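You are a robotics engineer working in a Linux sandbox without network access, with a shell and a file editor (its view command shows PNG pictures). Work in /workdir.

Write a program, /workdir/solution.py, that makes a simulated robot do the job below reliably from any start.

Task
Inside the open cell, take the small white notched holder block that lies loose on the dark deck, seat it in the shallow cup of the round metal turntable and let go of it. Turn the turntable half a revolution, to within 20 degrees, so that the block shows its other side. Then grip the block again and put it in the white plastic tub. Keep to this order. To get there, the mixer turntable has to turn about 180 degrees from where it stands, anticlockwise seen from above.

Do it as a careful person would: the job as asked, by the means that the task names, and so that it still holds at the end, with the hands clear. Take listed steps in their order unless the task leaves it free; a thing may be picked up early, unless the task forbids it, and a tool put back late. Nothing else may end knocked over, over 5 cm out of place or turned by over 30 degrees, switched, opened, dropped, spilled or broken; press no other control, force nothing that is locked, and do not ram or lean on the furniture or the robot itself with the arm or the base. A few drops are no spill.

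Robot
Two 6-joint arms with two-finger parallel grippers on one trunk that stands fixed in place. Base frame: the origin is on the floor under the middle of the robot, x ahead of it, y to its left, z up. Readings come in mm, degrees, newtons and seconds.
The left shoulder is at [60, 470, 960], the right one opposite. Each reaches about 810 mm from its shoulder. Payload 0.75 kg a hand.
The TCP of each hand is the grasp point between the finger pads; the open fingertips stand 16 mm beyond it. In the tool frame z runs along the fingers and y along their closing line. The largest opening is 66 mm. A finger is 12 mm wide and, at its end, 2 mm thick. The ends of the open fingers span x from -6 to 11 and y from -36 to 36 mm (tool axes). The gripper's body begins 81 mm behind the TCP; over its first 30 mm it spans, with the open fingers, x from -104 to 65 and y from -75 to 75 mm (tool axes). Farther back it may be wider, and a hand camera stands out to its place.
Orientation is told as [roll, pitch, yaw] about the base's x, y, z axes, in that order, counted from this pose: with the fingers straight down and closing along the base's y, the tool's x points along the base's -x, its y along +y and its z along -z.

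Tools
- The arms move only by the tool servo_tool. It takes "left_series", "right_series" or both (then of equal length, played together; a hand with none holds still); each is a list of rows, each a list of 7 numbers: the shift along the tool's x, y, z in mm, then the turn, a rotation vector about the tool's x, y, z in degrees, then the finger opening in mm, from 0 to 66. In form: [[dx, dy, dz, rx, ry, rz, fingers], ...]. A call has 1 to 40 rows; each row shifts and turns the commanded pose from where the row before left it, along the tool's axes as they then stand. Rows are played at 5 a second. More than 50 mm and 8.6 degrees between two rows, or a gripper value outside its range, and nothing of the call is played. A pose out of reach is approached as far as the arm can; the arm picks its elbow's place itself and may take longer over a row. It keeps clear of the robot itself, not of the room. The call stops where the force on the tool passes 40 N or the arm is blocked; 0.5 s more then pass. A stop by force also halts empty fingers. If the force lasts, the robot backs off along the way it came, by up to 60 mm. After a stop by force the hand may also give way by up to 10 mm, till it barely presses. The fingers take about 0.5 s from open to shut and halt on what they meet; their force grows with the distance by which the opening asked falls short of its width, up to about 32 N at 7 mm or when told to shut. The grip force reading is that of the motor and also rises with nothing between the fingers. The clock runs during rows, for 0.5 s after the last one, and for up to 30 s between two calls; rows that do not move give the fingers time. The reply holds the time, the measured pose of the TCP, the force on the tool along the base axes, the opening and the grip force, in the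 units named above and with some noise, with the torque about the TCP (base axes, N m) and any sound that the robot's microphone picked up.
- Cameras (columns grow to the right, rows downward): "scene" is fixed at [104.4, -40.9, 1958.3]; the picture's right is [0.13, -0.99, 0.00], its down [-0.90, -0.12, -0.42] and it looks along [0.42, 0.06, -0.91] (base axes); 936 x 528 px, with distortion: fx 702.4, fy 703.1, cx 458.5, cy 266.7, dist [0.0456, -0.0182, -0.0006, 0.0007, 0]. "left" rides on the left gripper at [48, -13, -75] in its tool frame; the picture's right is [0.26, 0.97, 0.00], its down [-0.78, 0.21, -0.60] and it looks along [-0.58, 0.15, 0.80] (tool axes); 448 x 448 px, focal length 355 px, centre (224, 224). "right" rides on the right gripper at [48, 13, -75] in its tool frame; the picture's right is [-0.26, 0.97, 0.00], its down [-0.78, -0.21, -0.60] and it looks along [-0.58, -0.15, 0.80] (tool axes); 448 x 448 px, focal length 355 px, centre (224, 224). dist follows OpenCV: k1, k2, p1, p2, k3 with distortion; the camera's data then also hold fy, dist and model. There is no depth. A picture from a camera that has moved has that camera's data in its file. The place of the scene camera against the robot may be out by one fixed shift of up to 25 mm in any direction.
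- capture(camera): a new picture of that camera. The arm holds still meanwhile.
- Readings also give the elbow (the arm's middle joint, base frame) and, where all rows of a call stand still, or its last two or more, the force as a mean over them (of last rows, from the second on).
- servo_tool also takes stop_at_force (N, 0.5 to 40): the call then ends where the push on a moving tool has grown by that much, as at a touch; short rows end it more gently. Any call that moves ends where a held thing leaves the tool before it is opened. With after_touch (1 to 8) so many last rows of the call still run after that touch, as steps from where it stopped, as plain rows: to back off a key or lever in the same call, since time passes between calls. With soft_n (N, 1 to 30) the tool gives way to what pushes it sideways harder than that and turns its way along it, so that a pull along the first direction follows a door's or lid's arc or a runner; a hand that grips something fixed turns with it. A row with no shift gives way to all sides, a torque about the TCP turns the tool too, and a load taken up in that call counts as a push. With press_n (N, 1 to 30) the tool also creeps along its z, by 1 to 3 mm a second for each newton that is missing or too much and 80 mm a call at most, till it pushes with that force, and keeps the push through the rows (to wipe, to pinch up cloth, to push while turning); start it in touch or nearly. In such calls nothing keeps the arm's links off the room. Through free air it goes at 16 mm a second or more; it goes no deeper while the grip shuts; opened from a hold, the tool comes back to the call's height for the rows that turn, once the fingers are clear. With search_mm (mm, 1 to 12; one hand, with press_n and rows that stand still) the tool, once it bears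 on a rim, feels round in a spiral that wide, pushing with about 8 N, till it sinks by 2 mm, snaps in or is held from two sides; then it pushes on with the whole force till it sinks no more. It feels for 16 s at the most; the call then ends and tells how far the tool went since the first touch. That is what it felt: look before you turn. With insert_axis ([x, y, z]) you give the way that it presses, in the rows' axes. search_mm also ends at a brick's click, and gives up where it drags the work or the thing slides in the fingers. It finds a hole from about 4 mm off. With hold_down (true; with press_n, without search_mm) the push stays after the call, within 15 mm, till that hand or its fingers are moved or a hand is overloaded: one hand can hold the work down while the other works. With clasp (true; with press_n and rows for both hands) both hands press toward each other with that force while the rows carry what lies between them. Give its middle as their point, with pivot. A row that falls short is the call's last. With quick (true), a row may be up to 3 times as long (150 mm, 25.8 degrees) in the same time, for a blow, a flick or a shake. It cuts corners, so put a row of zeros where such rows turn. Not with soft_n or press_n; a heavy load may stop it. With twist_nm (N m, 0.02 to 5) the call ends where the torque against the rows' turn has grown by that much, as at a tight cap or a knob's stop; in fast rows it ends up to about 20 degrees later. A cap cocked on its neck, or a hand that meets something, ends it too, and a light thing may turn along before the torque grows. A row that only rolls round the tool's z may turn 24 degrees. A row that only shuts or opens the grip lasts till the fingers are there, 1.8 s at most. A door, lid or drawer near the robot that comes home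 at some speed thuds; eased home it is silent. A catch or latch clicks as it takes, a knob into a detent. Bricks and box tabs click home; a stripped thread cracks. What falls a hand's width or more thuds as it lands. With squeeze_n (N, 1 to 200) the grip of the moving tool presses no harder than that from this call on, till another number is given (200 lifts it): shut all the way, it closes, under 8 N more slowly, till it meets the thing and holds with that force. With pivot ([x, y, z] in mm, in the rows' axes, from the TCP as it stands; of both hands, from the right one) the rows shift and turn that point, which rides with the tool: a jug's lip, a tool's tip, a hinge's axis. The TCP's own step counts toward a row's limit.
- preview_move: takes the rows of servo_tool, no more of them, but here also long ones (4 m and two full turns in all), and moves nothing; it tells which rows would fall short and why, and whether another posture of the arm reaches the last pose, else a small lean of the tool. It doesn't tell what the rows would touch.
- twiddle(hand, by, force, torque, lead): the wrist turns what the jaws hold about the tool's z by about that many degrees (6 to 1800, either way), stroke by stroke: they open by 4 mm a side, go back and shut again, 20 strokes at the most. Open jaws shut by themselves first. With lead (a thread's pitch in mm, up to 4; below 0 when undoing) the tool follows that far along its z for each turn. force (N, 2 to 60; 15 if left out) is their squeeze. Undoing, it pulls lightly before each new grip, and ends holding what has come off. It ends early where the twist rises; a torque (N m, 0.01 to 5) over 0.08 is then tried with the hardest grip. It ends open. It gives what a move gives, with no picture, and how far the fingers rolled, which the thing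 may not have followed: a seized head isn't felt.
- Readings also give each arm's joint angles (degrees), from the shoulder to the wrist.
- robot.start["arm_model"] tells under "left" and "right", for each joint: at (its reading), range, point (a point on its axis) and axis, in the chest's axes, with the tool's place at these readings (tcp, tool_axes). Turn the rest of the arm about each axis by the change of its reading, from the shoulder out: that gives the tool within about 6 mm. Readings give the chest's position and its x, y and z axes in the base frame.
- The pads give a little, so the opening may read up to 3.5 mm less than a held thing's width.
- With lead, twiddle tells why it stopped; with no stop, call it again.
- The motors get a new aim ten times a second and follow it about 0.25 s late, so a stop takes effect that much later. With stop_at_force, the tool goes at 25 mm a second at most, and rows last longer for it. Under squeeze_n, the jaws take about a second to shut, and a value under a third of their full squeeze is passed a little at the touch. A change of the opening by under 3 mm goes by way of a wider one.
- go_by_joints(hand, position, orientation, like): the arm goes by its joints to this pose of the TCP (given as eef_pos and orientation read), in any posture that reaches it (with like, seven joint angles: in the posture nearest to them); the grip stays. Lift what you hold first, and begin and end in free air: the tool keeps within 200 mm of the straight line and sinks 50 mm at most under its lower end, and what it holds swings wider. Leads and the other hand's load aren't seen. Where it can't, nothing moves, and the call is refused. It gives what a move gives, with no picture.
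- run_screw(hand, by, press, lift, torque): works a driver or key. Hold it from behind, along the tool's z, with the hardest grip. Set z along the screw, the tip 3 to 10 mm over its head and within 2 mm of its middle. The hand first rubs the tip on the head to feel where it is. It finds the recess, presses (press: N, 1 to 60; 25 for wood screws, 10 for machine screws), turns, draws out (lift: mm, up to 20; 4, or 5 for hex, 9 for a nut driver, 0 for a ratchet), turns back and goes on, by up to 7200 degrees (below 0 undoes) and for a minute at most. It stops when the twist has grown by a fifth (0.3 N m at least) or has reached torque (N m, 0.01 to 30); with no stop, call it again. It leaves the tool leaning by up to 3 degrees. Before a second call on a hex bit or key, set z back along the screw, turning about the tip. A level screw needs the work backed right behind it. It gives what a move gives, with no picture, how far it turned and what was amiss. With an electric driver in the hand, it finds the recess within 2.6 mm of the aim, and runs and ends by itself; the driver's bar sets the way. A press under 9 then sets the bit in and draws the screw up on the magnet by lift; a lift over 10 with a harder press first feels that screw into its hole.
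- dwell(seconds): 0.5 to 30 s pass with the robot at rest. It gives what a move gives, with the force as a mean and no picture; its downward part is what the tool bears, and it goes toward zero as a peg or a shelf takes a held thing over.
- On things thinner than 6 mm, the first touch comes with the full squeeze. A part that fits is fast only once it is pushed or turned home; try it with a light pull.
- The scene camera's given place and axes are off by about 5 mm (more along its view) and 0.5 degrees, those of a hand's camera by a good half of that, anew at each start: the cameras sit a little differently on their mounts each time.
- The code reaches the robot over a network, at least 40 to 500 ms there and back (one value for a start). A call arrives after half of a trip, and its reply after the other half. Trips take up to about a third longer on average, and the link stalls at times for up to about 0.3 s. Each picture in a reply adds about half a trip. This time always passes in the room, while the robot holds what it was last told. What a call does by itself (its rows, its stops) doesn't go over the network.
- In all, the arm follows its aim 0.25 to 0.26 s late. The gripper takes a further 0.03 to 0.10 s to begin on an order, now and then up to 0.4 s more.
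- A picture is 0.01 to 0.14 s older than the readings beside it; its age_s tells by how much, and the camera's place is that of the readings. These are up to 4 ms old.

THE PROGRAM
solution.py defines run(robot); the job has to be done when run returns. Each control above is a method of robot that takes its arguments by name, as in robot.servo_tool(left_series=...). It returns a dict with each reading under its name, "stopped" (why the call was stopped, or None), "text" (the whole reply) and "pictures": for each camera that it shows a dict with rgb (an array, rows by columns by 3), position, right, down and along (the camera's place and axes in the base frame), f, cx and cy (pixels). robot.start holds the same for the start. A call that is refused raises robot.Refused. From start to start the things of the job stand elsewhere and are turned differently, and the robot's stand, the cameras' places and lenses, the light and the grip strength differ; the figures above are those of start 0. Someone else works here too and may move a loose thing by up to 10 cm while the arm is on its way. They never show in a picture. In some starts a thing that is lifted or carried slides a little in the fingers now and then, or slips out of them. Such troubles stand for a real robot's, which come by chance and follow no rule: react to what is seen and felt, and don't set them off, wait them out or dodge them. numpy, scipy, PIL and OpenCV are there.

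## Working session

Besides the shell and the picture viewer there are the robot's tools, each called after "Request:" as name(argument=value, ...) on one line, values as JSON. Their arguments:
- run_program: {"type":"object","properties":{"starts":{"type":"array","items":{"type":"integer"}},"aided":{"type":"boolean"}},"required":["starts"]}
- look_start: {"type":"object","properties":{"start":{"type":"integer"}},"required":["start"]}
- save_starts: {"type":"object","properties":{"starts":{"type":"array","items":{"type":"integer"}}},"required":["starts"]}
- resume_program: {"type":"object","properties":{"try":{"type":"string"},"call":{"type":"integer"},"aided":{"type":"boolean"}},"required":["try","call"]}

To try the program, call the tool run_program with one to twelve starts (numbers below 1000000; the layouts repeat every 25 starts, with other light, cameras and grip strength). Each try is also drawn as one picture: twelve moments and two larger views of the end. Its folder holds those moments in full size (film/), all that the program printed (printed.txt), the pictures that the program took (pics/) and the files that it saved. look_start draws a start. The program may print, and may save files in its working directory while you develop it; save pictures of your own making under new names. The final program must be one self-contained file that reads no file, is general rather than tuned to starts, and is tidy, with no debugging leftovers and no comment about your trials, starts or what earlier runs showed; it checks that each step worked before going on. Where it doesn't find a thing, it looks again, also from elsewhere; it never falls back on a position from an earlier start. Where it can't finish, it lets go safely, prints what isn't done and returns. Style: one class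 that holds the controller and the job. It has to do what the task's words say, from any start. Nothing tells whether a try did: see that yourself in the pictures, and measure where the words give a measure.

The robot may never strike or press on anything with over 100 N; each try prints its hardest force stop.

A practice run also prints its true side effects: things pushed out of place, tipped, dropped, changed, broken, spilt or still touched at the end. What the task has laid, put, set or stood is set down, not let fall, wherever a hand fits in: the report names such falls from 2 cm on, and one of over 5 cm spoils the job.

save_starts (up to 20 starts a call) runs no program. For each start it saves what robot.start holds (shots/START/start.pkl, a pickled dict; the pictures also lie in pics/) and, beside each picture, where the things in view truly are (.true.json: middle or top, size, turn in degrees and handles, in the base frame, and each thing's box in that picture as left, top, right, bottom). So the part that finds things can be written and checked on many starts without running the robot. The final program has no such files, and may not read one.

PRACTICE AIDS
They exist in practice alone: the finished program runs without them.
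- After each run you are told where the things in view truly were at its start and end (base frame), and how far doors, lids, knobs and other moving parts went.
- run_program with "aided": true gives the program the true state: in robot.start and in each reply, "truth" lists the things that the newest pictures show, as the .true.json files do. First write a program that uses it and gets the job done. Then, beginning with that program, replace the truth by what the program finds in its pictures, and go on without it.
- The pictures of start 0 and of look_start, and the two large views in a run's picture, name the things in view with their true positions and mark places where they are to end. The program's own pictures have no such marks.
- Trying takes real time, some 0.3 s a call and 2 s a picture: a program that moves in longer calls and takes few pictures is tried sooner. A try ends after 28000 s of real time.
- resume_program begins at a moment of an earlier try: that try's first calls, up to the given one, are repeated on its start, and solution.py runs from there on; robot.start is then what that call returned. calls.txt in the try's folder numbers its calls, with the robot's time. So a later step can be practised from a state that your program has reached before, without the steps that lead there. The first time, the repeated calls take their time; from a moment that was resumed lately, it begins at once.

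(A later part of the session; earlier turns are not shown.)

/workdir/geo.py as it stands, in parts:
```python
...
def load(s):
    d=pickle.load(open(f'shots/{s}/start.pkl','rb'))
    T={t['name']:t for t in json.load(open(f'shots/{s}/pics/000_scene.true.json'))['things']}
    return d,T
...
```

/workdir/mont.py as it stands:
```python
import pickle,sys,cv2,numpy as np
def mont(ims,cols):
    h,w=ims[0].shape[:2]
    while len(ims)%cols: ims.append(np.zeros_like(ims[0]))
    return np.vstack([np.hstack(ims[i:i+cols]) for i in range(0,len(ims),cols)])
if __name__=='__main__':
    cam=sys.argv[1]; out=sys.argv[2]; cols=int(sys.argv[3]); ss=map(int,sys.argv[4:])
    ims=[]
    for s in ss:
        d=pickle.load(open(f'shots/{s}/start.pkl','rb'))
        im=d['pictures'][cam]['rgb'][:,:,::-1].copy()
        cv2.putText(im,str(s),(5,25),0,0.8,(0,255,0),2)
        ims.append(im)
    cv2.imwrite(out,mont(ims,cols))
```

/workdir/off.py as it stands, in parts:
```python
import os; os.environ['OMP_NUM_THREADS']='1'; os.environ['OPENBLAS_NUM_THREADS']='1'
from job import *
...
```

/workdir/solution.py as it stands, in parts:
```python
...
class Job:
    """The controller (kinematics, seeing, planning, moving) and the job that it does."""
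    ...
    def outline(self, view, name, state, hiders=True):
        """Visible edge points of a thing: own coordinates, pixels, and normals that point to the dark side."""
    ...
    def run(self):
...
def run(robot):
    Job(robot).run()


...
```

```bash
cd /workdir && cut -c1-200 runs/007_start3/log.txt
```

```text
    0 #0   look left | fingers 0.80/0.9/1 |  missed []
    0 #0   search cup () cup 0.94/1.0/1 cup@base [546.4 189.1 931.8] yaw 0 tilt 13 1s
    0 #0   search block () block 0.94/1.0/0 block@base [436.  269.2 915.6] yaw 76 tilt 0 5s
    0 #0   search tub () NONE 3s
    0 #0   look scene | block 0.97/1.0/0 cup 0.89/0.8/1 | block@base [434.9 266.5 915.6] yaw 75 tilt 0 missed []
    0 #0   search tub () tub 0.83/0.5/1 tub@base [454.4 -14.2 900. ] yaw 43 tilt 0 4s
    0 #0 LOCATE cup
   17 #1   drive l 22 q [32. 23. 59. 13. 88. 51.] dq [-0.1  0.3 -0.6  0.1  0.3  0.1] d [1.4 0.2 0.6] at [ 464.  168. 1060.] F [-2.  1. -3.] w 66.0
   17 #2   look left | block 0.93/0.6/1 cup 0.77/1.0/0 | block@base [437.8 268.2 915.5] yaw 75 tilt 0 missed []
   17 #2 LOCATE tub
   21 #3   drive l 22 q [45. 20. 60. 27. 84. 52.] dq [-0.2  0.2  0.2 -0.3 -0.3  0. ] d [ 2.8  0.7 -2.9] at [ 352.   46. 1103.] F [ 6. -5.  3.] w 66.0
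   21 #4   look left | fingers 0.90/0.9/0 tub 0.95/0.9/3 |  missed []
   21 #4 DELIVER cup
   21 #4   grip 66 66.0 None
   21 #4 LOCATE block False
   25 #5   drive l 22 q [ 33.  19.  67.  10. 102.  66.] dq [ 0.1  0.1 -0.2 -0.1  0.1  0. ] d [-0.  -0.7 -0.3] at [ 401.  210. 1049.] F [ 8. -6.  3.] w 66.0
   25 #6   look left | block 1.00/1.0/2 cup 0.82/0.4/1 | block@base [439.1 268.1 915.3] yaw 75 tilt 0 missed []
   25 #6   plan_transfer ('left', 'cup') cost 2.1 [ -27   92    0    0   49  100   66  -39  -55    0    0 -100  -58] 2s
   25 #6   plan_transfer ('right', 'cup') cost 859.5 [ -40  -64 -100   69 -100  -58  -51  -85   31  -55  -68  -78   54] 2s
   25 #6 PICK ('left', 'cup', 2)
   25 #6   grip 66 66.0 None
   35 #7   drive l 22 q [ 31.  16.  82.  -0.  83. -74.] dq [ 0.1  0.2 -0.1 -0.1 -0.2  0.1] d [ 0.9 -1.  -1. ] at [434. 245. 995.] F [ 4. -4.  0.] w 66.0
   35 #8   look left | block 0.89/0.5/2 | block@base [439.4 268.7 915.2] yaw 75 tilt 0 missed ['tub']
   35 #8   plan_transfer ('left', 'cup') cost 2.1 [ -27   92    0    0   49  100   66  -39  -55    0    0 -100  -58] 1s
   40 #9   drive l 7 q [ 31.  17.  87.   0.  76. -74.] dq [ 0.  -0.3  0.1  0.1  0.1 -0.2] d [-1.   0.   1.5] at [433. 246. 959.] F [-1.  0. -0.] w 66.0
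   40 #10   look left |  |  missed ['block']
   40 #10 RECOVER the block is not where it was
   40 #10   grip 66 66.0 None
   43 #11   drive l 7 q [ 31.  16.  82.   0.  83. -74.] dq [-0.1 -0.   0.2  0.2 -0.1  0.1] d [-0.3 -0.1 -0.8] at [433. 246. 995.] F [ 2. -1. -2.] w 66.0
   43 #11   grip 66 66.0 0.1
   43 #11 LOCATE block False
   46 #12   drive l 22 q [ 24.  10.  81. -10.  93. -77.] dq [-0.1  0.1 -0.   0.3 -0.  -0.2] d [ 0.2 -0.4 -1. ] at [ 433.  337. 1045.] F [ 7. -4.  3.] w 66.0
   46 #13   look left | cup 0.94/0.5/0 |  missed ['block']
   46 #13   search block (False,) block 0.98/1.0/1 block@base [379.6 282.2 915.4] yaw 75 tilt 0 3s
   46 #13   plan_transfer ('left', 'cup') cost 2.1 [-98  78   0   0  50 100 -34  42 -56   0   0 -69  66] 2s
   46 #13   plan_transfer ('right', 'cup') cost 775.9 [ -85  -64 -100   44 -100   16  -66  -85   21  -71   90  -76 -100] 1s
   46 #13 PICK ('left', 'cup', 2)
   46 #13   grip 66 66.0 None
   54 #14   drive l 22 q [ 34.   5.  97.   0.  79. -72.] dq [-0.1  0.1  0.   0.3 -0.2 -0.4] d [ 0.5 -0.7 -0.8] at [374. 259. 995.] F [10. -7.  4.] w 66.0
   54 #15   look left | block 0.92/0.5/1 | block@base [379.7 282.4 915.5] yaw 75 tilt 0 missed []
   54 #15   plan_transfer ('left', 'cup') cost 2.1 [-98  78   0   0  50 100 -34  42 -56   0   0 -69  66] 0s
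   58 #16   drive l 7 q [ 34.   6. 102.   0.  72. -72.] dq [ 0.1  0.1 -0.   0.   0.  -0. ] d [-0.4 -0.5 -0.4] at [373. 260. 957.] F [ 0. -1. -2.] w 66.0
   58 #17   look left | block 0.86/0.6/2 | block@base [379.5 282.5 915.4] yaw 75 tilt 0 missed []
   61 #18   drive l 7 q [ 34.   9. 105.   0.  66. -72.] dq [ 0.   0.2 -0.2 -0.   0.  -0.2] d [ 0.6 -0.5 -0.6] at [374. 260. 926.] F [ 6. -3. -0.] w 66.0
   61 #19   look left | block 0.92/0.6/3 | block@base [378.9 282.5 915.3] yaw 75 tilt 0 missed []
   63 #20   grip 0 33.9 33.2
   63 #21   look left | block 0.88/0.4/0 | block@left [23.7 -0.2 10.7] yaw -0 tilt 180 missed []
   67 #22   drive l 7 q [ 34.   5.  97.  -0.  79. -71.] dq [ 0.1  0.1 -0.  -0.1  0.1  0.3] d [-0.1  0.  -0.4] at [374. 260. 996.] F [ 4. -2. -0.] w 33.9
   67 #22 PUT ('left', 'cup', 2)
   67 #23   look left | block 0.89/0.4/0 | block@left [23.7 -0.2 10.8] yaw -0 tilt 180 missed []
   67 #23   plan_put ('left', 'cup') cost 1.8 [-34  42 -56   0   0 -69  66] 0s
   77 #25   drive l 16 q [ 30.  29.  61.  -5.  78. 109.] dq [ 0.  -0.2  0.3 -0.  -0.   0.1] d [-1.1  0.2  0.4] at [537. 213. 998.] F [-5.  3. -5.] w 33.9
   77 #26   look left | block 0.73/0.4/0 cup 0.72/0.4/0 | block@left [23.6 -0.3 10.8] yaw -0 tilt 180 missed []
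   77 #26   plan_put ('left', 'cup') cost 1.8 [-34  42 -56   0   0 -69  66] 0s
   80 #27   drive l 7 q [ 30.  31.  63.  -5.  74. 109.] dq [0.1 0.  0.  0.  0.3 0. ] d [-1.6 -0.4 -0.4] at [543. 212. 970.] F [-1.  0. -2.] w 33.9
   80 #28   look left | block 0.73/0.4/0 | block@left [23.6 -0.3 10.8] yaw -0 tilt 180 missed ['cup']
   83 #29   drive l 4 q [ 30.  32.  63.  -5.  72. 109.] dq [ 0.1 -0.  -0.4 -0.1  0.2  0.1] d [ 0.6 -0.9  2.4] at [548. 211. 961.] F [ 5. -4.  1.] w 33.9
   86 #30   grip 45 44.9 0.0
   89 #31   drive l 7 q [ 30.  29.  60.  -5.  78. 109.] dq [ 0.1 -0.2 -0.3 -0.   0.2 -0. ] d [-0.1 -0.7  4. ] at [ 538.  213. 1001.] F [ 8. -4.  2.] w 44.9
   91 #32   grip 66 65.8 0.1
   91 #32   grip 66 65.8 0.1
   91 #32 LOCATE block True
   94 #33   drive l 22 q [ 36.  22.  59.   3.  72. 112.] dq [-0.   0.  -0.4  0.   0.2  0.1] d [ 0.2 -0.2  2.2] at [ 504.  135. 1083.] F [-0. -1. -2.] w 65.8
   94 #34   look left | block 0.93/1.0/1 cup 0.81/1.0/0 | block@cup [ 0.6 -0.4 16. ] yaw -101 tilt 0 missed []
   94 #34 STROKE 90.0
   94 #34   plan_stroke ('left', np.float64(90.0)) cost 3.3 [-26  88   9   0  62] 1s
   97 #35   grip 20 19.8 0.1
  108 #37   drive l 22 q [  25.   28.   64.   -2.   81. -157.] dq [-0.1  0.3 -0.1 -0.1  0.4  0.3] d [-0.5  1.2 -2.2] at [534. 257. 992.] F [-8.  3. -6.] w 19.8
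  108 #38   look left |  |  missed ['block']
  108 #38   plan_stroke ('left', np.float64(90.0)) cost 3.3 [-26  88   9   0  62] 0s
  111 #39   drive l 7 q [  25.   29.   66.   -2.   76. -157.] dq [-0.1 -0.   0.   0.1 -0.2  0.1] d [0.9 0.3 0.4] at [542. 255. 966.] F [14. -6.  4.] w 19.8
  111 #40   look left |  |  missed []
  114 #41   drive l 7 q [  25.   30.   67.   -2.   74. -157.] dq [ 0.1 -0.3  0.3 -0.  -0.2  0.1] d [-0.5 -0.3  1.4] at [544. 254. 951.] F [-1.  1. -2.] w 19.8
  114 #42   look left |  |  missed ['cup']
  115 #43   grip 0 6.6 33.1
  123 #44   drive l 6 q [ 35.  22.  85.  -2.  59. -58.] dq [ 0.  -0.2  0.1 -0.2 -0.3 -0.5] d [ 0.6 -0.   1.7] at [481. 189. 939.] F [ 3. -2. -0.] w 6.5
  125 #45   grip 20 20.6 0.0
  128 #46   drive l 7 q [ 35.  18.  82.  -2.  65. -58.] dq [ 0.1 -0.3  0.5 -0.1 -0.1 -0.1] d [-1.5  0.7 -0.2] at [469. 191. 982.] F [-7.  5. -6.] w 20.6
  130 #47   grip 66 65.8 0.1
  130 #47 LOCATE block
  133 #48   drive l 22 q [ 31.  13.  74. -19.  71. -92.] dq [ 0.1  0.1 -0.1 -0.1  0.1 -0. ] d [ 0.1 -0.8 -0.1] at [ 518.  264. 1074.] F [10. -6.  6.] w 65.8
  133 #49   look left | cup 0.91/1.0/1 tub 0.73/0.5/3 |  missed ['block']
  133 #49   search block (False,) NONE 4s
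  133 #50   look scene | tub 0.83/1.0/0 |  missed []
  133 #50   search block (False,) NONE 8s
  149 #51   drive l 22 q [  38.    9.   69.  -19.   71. -107.] dq [ 0.  -0.2  0.5 -0.2 -0.3  0.1] d [-0.4  0.5 -0.9] at [ 491.  210. 1145.] F [-2.  2. -5.] w 65.8
  149 #52   look left | cup 0.75/0.9/0 tub 0.93/1.0/3 |  missed []
  149 #52   search block (False,) block 0.92/1.0/1 block@cup [ 1.2 -0.1 15.8] yaw 169 tilt 0 5s
  156 #53   drive l 22 q [  32.   15.   71.  -21.   70. -107.] dq [-0.  -0.  -0.1  0.1  0.2 -0.2] d [-0.6  0.1  0.3] at [ 530.  252. 1086.] F [-6.  3. -7.] w 65.8
  156 #54   look left | block 0.65/1.0/2 cup 0.84/1.0/1 tub 0.94/0.4/0 | block@cup [ 1.2 -0.3 15.7] yaw 169 tilt 0 missed []
  156 #54 STROKE 90.20841276215106
  156 #54   plan_stroke ('left', np.float64(90.20841276215106)) cost 3.3 [-26  72   9   0  95] 1s
  159 #55   grip 20 19.8 0.0
  163 #56   drive l 22 q [  25.   28.   63.   -2.   81. -157.] dq [ 0.  -0.2 -0.1  0.2  0.   0.2] d [-0.2 -1.   2.1] at [534. 253. 996.] F [ 7. -4.  2.] w 19.8
  163 #57   look left |  |  missed ['block']
  163 #57   plan_stroke ('left', np.float64(90.20841276215106)) cost 3.3 [-26  72   9   0  95] 0s
  166 #58   drive l 7 q [  25.   30.   65.   -2.   77. -157.] dq [-0.1  0.5 -0.3 -0.1  0.2 -0.1] d [ 1.   0.4 -2.5] at [542. 254. 963.] F [ 5. -2. -0.] w 19.8
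  166 #59   look left |  |  missed []
  168 #60   drive l 7 q [  25.   31.   66.   -2.   75. -157.] dq [ 0.1  0.1 -0.3  0.   0.1 -0. ] d [ 0.7 -1.3  0.9] at [545. 252. 951.] F [13. -6.  4.] w 19.8
  168 #61   look left |  |  missed ['cup']
  170 #62   grip 0 6.6 33.5
  178 #63   drive l 6 q [ 35.  22.  84.  -2.  59. -58.] dq [ 0.1  0.  -0.2  0.1 -0.1 -0.8] d [ 0.5 -1.4  0.9] at [480. 186. 937.] F [ 8. -5.  0.] w 6.5
  180 #64   grip 20 20.4 0.0
  183 #65   drive l 7 q [ 35.  19.  81.  -2.  66. -57.] dq [ 0.1  0.2 -0.2 -0.3  0.1  0.3] d [ 0.5 -0.1 -0.5] at [471. 187. 981.] F [ 7. -6.  2.] w 20.4
  185 #66   grip 66 66.0 0.0
  185 #66 LOCATE block
  188 #67   drive l 22 q [ 31.  14.  74. -19.  72. -89.] dq [-0.1 -0.   0.2 -0.  -0.3 -0.1] d [ 0.6  0.4 -0.7] at [ 517.  265. 1072.] F [ 4. -5.  2.] w 66.0
  188 #68   look left | block 0.76/1.0/1 cup 0.91/1.0/0 tub 0.81/0.5/0 | block@cup [ 0.  -0.3 15.7] yaw -98 tilt 0 missed []
  188 #68 DELIVER tub
  188 #68   grip 66 66.0 None
  188 #68 LOCATE block False
  191 #69   drive l 22 q [ 32.  14.  74. -20.  72. -91.] dq [-0.   0.1  0.3 -0.1 -0.2 -0.1] d [ 0.3  0.2 -2.2] at [ 517.  263. 1073.] F [ 5. -2. -0.] w 66.0
  191 #70   look left | block 0.73/1.0/0 cup 0.90/1.0/1 tub 0.65/0.5/0 | block@cup [-0.  -0.3 15.7] yaw -98 tilt 0 missed []
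  191 #70   plan_transfer ('left', 'tub') cost 11.7 [-100   79   12    3   26  -34   11    1    0   18    3  -73  -49] 3s
  191 #70   plan_transfer ('right', 'tub') cost 435.5 [  47  -56  100  -88 -100   44   37   19   15   11   -4  -66   54] 2s
  191 #70 PICK ('left', 'tub', 12)
  191 #70   grip 66 66.0 None
  205 #71   drive l 22 q [ 34.  31.  52. -13.  88. 116.] dq [ 0.  -0.1 -0.6  0.   0.6 -0.1] d [-0.3  0.2  4.2] at [ 528.  208. 1032.] F [-9.  7. -5.] w 66.0
  205 #72   look left | block 0.97/0.5/3 cup 0.66/0.6/0 | block@cup [-0.1  1.4 16.6] yaw -99 tilt 0 missed []
  205 #72   plan_transfer ('left', 'tub') cost 11.5 [-100   79   12    3   26  -34   11    1    0   18    3  -73  -49] 1s
  209 #73   drive l 7 q [ 33.  32.  58. -13.  81. 116.] dq [ 0.1 -0.1  0.1 -0.1  0.3  0.2] d [-1.4  0.2  0.6] at [536. 210. 991.] F [-7.  4. -4.] w 66.0
  209 #74   look left | block 0.68/0.5/4 cup 0.67/0.5/0 | block@cup [-0.   1.6 16.4] yaw -99 tilt 0 missed []
  213 #75   drive l 7 q [ 33.  34.  61. -13.  76. 116.] dq [ 0.   0.1 -0.1 -0.  -0.  -0.1] d [ 0.3 -0.4 -0.6] at [545. 210. 959.] F [ 4. -4.  1.] w 66.0
  213 #76   look left | block 0.73/0.6/7 | block@cup [-0.   1.5 16.6] yaw -99 tilt 0 missed ['cup']
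  214 #77   grip 0 33.9 33.1
  214 #78   look left |  |  missed ['block']
  219 #79   drive l 7 q [ 34.  31.  53. -13.  87. 115.] dq [ 0.   0.2 -0.2 -0.2 -0.2 -0.2] d [ 1.4 -0.4 -0.5] at [ 530.  209. 1028.] F [10. -6.  2.] w 33.9
  219 #79 PUT ('left', 'tub', 12)
  219 #80   look left | block 0.71/0.5/1 cup 0.72/0.4/1 | block@left [22.8 -0.2  7.8] yaw -0 tilt 173 missed []
  219 #80   plan_put ('left', 'tub') cost 11.6 [ 13   7  -1  17   1 -70 -51] 0s
  228 #81   drive l 16 q [50. 31. 54. -0. 60.  1.] dq [ 0.1  0.3  0.2 -0.5  0.1  0. ] d [ 0.2  0.3 -5.2] at [ 460.   -3. 1052.] F [-3.  3. -7.] w 33.9
  228 #82   look left |  |  missed ['block', 'tub']
  228 #82 RECOVER the tub is not where it was
  228 #83   look left |  |  missed ['block', 'tub']
  228 #83   search tub (False,) NONE 1s
  228 #83 LOCATE tub
  234 #84   drive l 16 q [54. 20. 60.  4. 94. 10.] dq [ 0.1  0.1  0.2 -0.3 -0.3  0.1] d [ 0.7 -0.3 -2.2] at [ 331.   82. 1076.] F [ 4. -4. -1.] w 33.9
  234 #85   look left | block 0.68/0.5/1 tub 0.98/0.5/2 | block@left [22.8 -0.3  8. ] yaw -0 tilt 173 missed []
  234 #85 PUT ('left', 'tub', 12)
  234 #86   look left | block 0.70/0.5/0 tub 1.00/0.5/0 | block@left [22.8 -0.3  8. ] yaw -0 tilt 173 missed []
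  234 #86   plan_put ('left', 'tub') cost 10.8 [ 12   7  -1  17   1 -70 -51] 0s
  239 #87   drive l 16 q [50. 30. 53. -0. 60.  0.] dq [ 0.1  0.2 -0.7 -0.5  0.6  0.2] d [ 0.2 -0.1  1.5] at [ 459.   -4. 1059.] F [ 0. -1. -1.] w 33.9
  239 #88   look left |  |  missed ['block', 'tub']
  239 #88 RECOVER the tub is not where it was
  239 #89   look left |  |  missed ['block', 'tub']
  239 #89   search tub (False,) NONE 2s
  239 #89 LOCATE tub
  246 #90   drive l 16 q [53. 20. 60.  4. 95.  9.] dq [-0.1  0.   0.2  0.2 -0.2  0. ] d [-0.1 -0.3 -0.9] at [ 332.   83. 1077.] F [ 10. -13.   8.] w 33.9
  246 #91   look left | tub 0.98/0.4/0 |  missed ['block']
  246 #91 PUT ('left', 'tub', 12)
  246 #92   look left | tub 0.98/0.4/0 |  missed ['block']
  246 #92   plan_put ('left', 'tub') cost 10.7 [ 12   7  -1  17   1 -70 -51] 0s
  251 #93   drive l 16 q [50. 30. 54.  0. 60.  0.] dq [-0.1 -0.  -0.3 -0.2  0.5  0.1] d [0.5 1.3 1.4] at [ 460.   -2. 1059.] F [-7.  8. -7.] w 33.9
  251 #94   look left |  |  missed ['block', 'tub']
  251 #94 RECOVER the tub is not where it was
  251 #95   look left |  |  missed ['block', 'tub']
  251 #95   search tub (False,) NONE 1s
  251 #95 LOCATE tub
  258 #96   drive l 16 q [53. 20. 60.  4. 95.  9.] dq [-0.   0.   0.1 -0.  -0.2  0. ] d [ 0.6 -0.3 -0.5] at [ 332.   83. 1077.] F [  9. -11.   7.] w 33.9
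  258 #97   look left | tub 0.94/0.4/0 |  missed ['block']
  258 #97 PUT ('left', 'tub', 12)
  258 #98   look left | tub 0.98/0.4/0 |  missed ['block']
  258 #98   plan_put ('left', 'tub') cost 10.7 [ 12   7  -1  17   1 -70 -51] 0s
  263 #99   drive l 16 q [50. 30. 54.  0. 60.  0.] dq [ 0.1 -0.1 -0.2 -0.3  0.2  0.3] d [-0.   0.1  1.6] at [ 459.   -4. 1059.] F [ 5. -6.  2.] w 33.9
  263 #100   look left |  |  missed ['block', 'tub']
  263 #100 RECOVER the tub is not where it was
  263 #101   look left |  |  missed ['block', 'tub']
  263 #101   search tub (False,) NONE 2s
  263 #101 LOCATE tub
  270 #102   drive l 16 q [53. 20. 60.  4. 94. 10.] dq [-0.  -0.   0.4  0.3 -0.4 -0.2] d [-0.3 -0.8 -1.8] at [ 330.   80. 1075.] F [ 10. -14.   7.] w 33.9
  270 #103   look left | tub 1.00/0.5/0 |  missed ['block']
  270 #103 PUT ('left', 'tub', 12)
  270 #104   look left | tub 1.00/0.5/0 |  missed ['block']
  270 #104   plan_put ('left', 'tub') cost 10.7 [ 12   7  -1  17   1 -70 -51] 0s
  275 #105   drive l 16 q [50. 30. 54.  0. 60. -0.] dq [-0.1 -0.1  0.1 -0.   0.2 -0.2] d [ 0.3  1.5 -0.3] at [ 459.   -2. 1057.] F [-2.  2. -3.] w 33.9
  275 #106   look left |  |  missed ['block', 'tub']
  275 #106 RECOVER the tub is not where it was
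  275 #107   look left |  |  missed ['block', 'tub']
  275 #107   search tub (False,) NONE 2s
  275 #107 LOCATE tub
  282 #108   drive l 16 q [53. 20. 60.  4. 95. 10.] dq [ 0.1  0.1 -0.  -0.2 -0.2  0.3] d [ 0.2 -1.  -0.6] at [ 331.   82. 1077.] F [ 11. -14.   8.] w 33.9
  282 #109   look left | block 0.74/0.4/0 tub 1.00/0.5/0 | block@left [23.4 -0.3 10. ] yaw -0 tilt 177 missed []
  282 #109 PUT ('left', 'tub', 12)
  282 #110   look left | block 0.75/0.4/0 tub 0.98/0.5/0 | block@left [23.4 -0.3 10. ] yaw -0 tilt 177 missed []
  282 #110   plan_put ('left', 'tub') cost 12.8 [ 12   7  -1  17   1 -70 -51] 0s
  287 #111   drive l 16 q [50. 30. 53.  0. 61.  0.] dq [ 0.1 -0.  -0.3  0.1  0.6  0.2] d [-1.5  0.   1.6] at [ 457.   -3. 1062.] F [-2.  1. -1.] w 33.9
  287 #112   look left | block 0.62/0.5/1 | block@left [23.4 -0.3 10. ] yaw 0 tilt 177 missed ['tub']
  287 #112 RECOVER the tub is not where it was
  287 #113   look left | block 0.62/0.5/0 tub 0.92/0.3/0 | block@left [23.4 -0.2  9.9] yaw 0 tilt 177 missed []
  287 #113 PUT ('left', 'tub', 12)
  287 #114   look left | block 0.62/0.5/0 tub 0.86/0.3/0 | block@left [23.4 -0.2  9.9] yaw 0 tilt 177 missed []
  287 #114   plan_put ('left', 'tub') cost 12.8 [ 12   7  -1  17   1 -70 -51] 0s
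  291 #115   drive l 16 q [50. 30. 54.  0. 59.  0.] dq [ 0.1  0.  -0.6 -0.  -0.1 -0. ] d [ 0.5 -1.9  4.6] at [ 458.   -5. 1065.] F [  8. -11.   4.] w 33.9
  291 #116   look left | block 0.65/0.4/0 | block@left [23.4 -0.2  9.9] yaw 0 tilt 177 missed ['tub']
  291 #116 RECOVER the tub is not where it was
  291 #117   look left | block 0.65/0.4/0 | block@left [23.4 -0.2  9.9] yaw 0 tilt 177 missed ['tub']
  291 #117   search tub (False,) NONE 2s
  291 #117 LOCATE tub
  298 #118   drive l 16 q [53. 20. 60.  4. 95.  9.] dq [-0.1  0.   0.  -0.1 -0.1  0.1] d [ 1.1  0.5 -0.5] at [ 332.   83. 1077.] F [ 10. -11.   7.] w 33.9
  298 #119   look left | block 0.74/0.4/0 tub 1.00/0.5/1 | block@left [23.4 -0.2  9.9] yaw 0 tilt 177 missed []
  298 #119 PUT ('left', 'tub', 12)
  298 #120   look left | block 0.74/0.4/0 tub 1.00/0.5/0 | block@left [23.4 -0.2  9.9] yaw 0 tilt 177 missed []
  298 #120   plan_put ('left', 'tub') cost 12.9 [ 14   5   0  16   0 -70 -53] 0s
  303 #121   drive l 16 q [50. 31. 52.  0. 62. -1.] dq [ 0.1  0.1 -0.   0.2  0.3  0.1] d [-1.7 -0.6 -1.1] at [ 457.   -5. 1059.] F [-10.  11.  -9.] w 33.9
  303 #122   look left | tub 0.86/0.3/0 |  missed ['block']
  303 #122   plan_put ('left', 'tub') cost 12.6 [ 14   5   0  16   0 -70 -53] 0s
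  308 #123   drive l 7 q [50. 33. 62.  0. 49. -1.] dq [-0.2  0.1 -0.   0.2 -0.5 -0.6] d [ 2.3 -0.2  0.2] at [468. -12. 988.] F [ 10. -11.   1.] w 33.9
  308 #124   look left |  |  missed []
  311 #125   drive l 4 q [50. 35. 64. -0. 44. -1.] dq [-0.1 -0.1 -0.  -0.2 -0.2  0.1] d [1.5 0.3 2.2] at [470. -15. 958.] F [ 8. -7.  0.] w 33.9
  313 #126   grip 45 44.9 0.0
  318 #127   drive l 7 q [50. 31. 53.  0. 62. -1.] dq [-0.1 -0.3  0.5  0.2  0.4 -0. ] d [-1.5  2.5 -1.4] at [ 458.   -2. 1059.] F [-7.  8. -7.] w 44.9
  320 #128   grip 66 65.8 0.1
  320 #128 PARK
  327 #129   drive l 22 q [ 15. -46. 111.   1. 116.  -0.] dq [-0.5 -0.   0.5  0.6 -0.3 -0.2] d [ 0.2 -1.1 -2.4] at [ 152.  444. 1141.] F [3. 2. 6.] w 65.8
```

View /workdir/runs/007_start3/film.png

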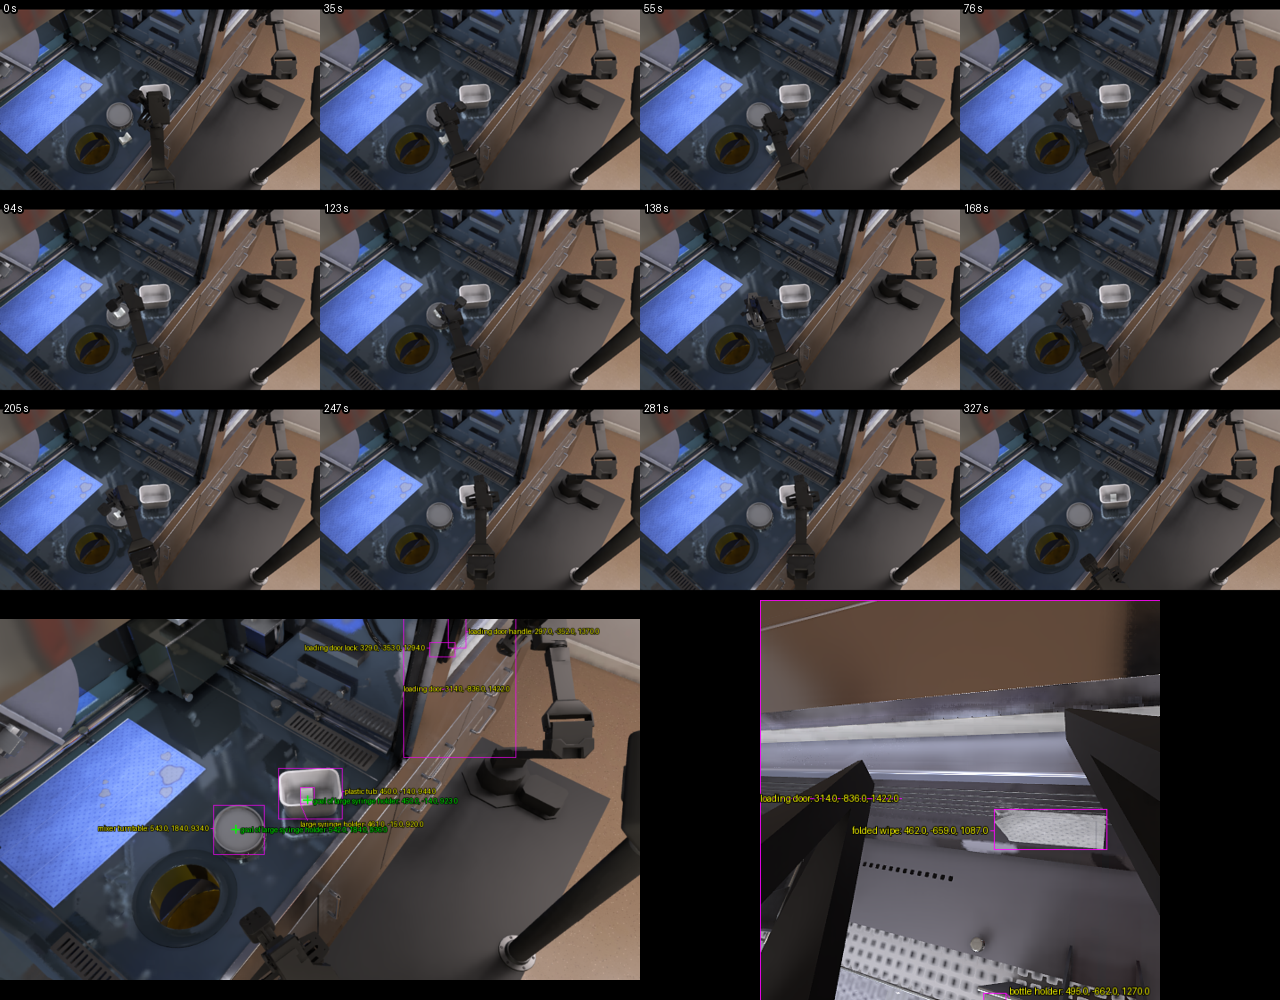

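```bash
cd /workdir && cat > rp.py <<'EOF'
"""replay a logged try offline: rp.py RUN out.png call-numbers...  (uses the try's own solution.py so that the calls match)"""
import os; os.environ['OMP_NUM_THREADS']='1'; os.environ['OPENBLAS_NUM_THREADS']='1'
import sys,pickle,importlib.util,copy,io,contextlib,cv2,numpy as np
from mont import mont
from types import SimpleNamespace
def draw(j,view,names,z=1,state=None):
    im=cv2.resize(view.picture['rgb'][:,:,::-1],None,fx=z,fy=z,interpolation=cv2.INTER_CUBIC)
    for n in names:
        _,px,nr=j.outline(view,n,j.state if state is None else state)[:3]
        for p,q in zip(px,nr):
            if abs(p).max()>3000: continue
            a=((p+.5)*z-.5); f=view.free[int(np.clip(p[1],0,view.free.shape[0]-1)),int(np.clip(p[0],0,view.free.shape[1]-1))]
            cv2.line(im,tuple((a*16).astype(int).tolist()),tuple(((a+q*2.5)*16).astype(int).tolist()),((0,200,0) if n in view.found else (0,0,255)) if f else (255,128,0),1,cv2.LINE_AA,4)
    return im
class Play:
    class Refused(Exception): pass
    def __init__(s,L): s.L=L; s.start=L[0][2]; s.i=0
    def __getattr__(s,name):
        def call(**kw):
            s.i+=1
            if s.i>=len(s.L) or s.L[s.i][0]!=name: raise KeyboardInterrupt
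            return s.L[s.i][2]
        return call
FIELDS='state covariance anchor seen holder hand read width mount finger_fits read_at_picture'.split()
def snaps(run):
    """belief before each look"""
    f=f'runs/{run}/snaps.pkl'
    if os.path.exists(f): return pickle.load(open(f,'rb'))
    sp=importlib.util.spec_from_file_location('m',f'runs/{run}/solution.py'); m=importlib.util.module_from_spec(sp); sp.loader.exec_module(m)
    L=pickle.load(open(f'runs/{run}/log.pkl','rb')); r=Play(L); j=m.Job(r); out=[]; ex=j.examine
    def examine(c,p):
        out.append((r.i,c,p,copy.deepcopy({k:getattr(j,k) for k in FIELDS}))); return ex(c,p)
    j.examine=examine
    try:
        with contextlib.redirect_stdout(io.StringIO()): j.run()
    except (KeyboardInterrupt,Exception): pass
    pickle.dump((L[0][2],out),open(f,'wb')); return L[0][2],out
def restore(start,snap):
    import job
    j=job.Job(SimpleNamespace(start=start)); j.__dict__.update(copy.deepcopy(snap)); return j
if __name__=='__main__':
    start,S=snaps(sys.argv[1]); ims=[]
    for i,c,p,snap in S:
        if str(i) in sys.argv[3:]:
            j=restore(start,snap); v=j.examine(c,p); im=draw(j,v,sorted(j.seen))
            if c=='scene': im=cv2.resize(im,(448,448))
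            cv2.putText(im,str(i),(5,25),0,0.8,(0,255,255),2); ims.append(im)
    cv2.imwrite(sys.argv[2],mont(ims,min(4,len(ims))))
EOF
python3 rp.py 007_start3 v/a.png 8 26 28 34 38 42 49 52 74 78 82 85 91 112 122 124
```

```text
(no output)
```

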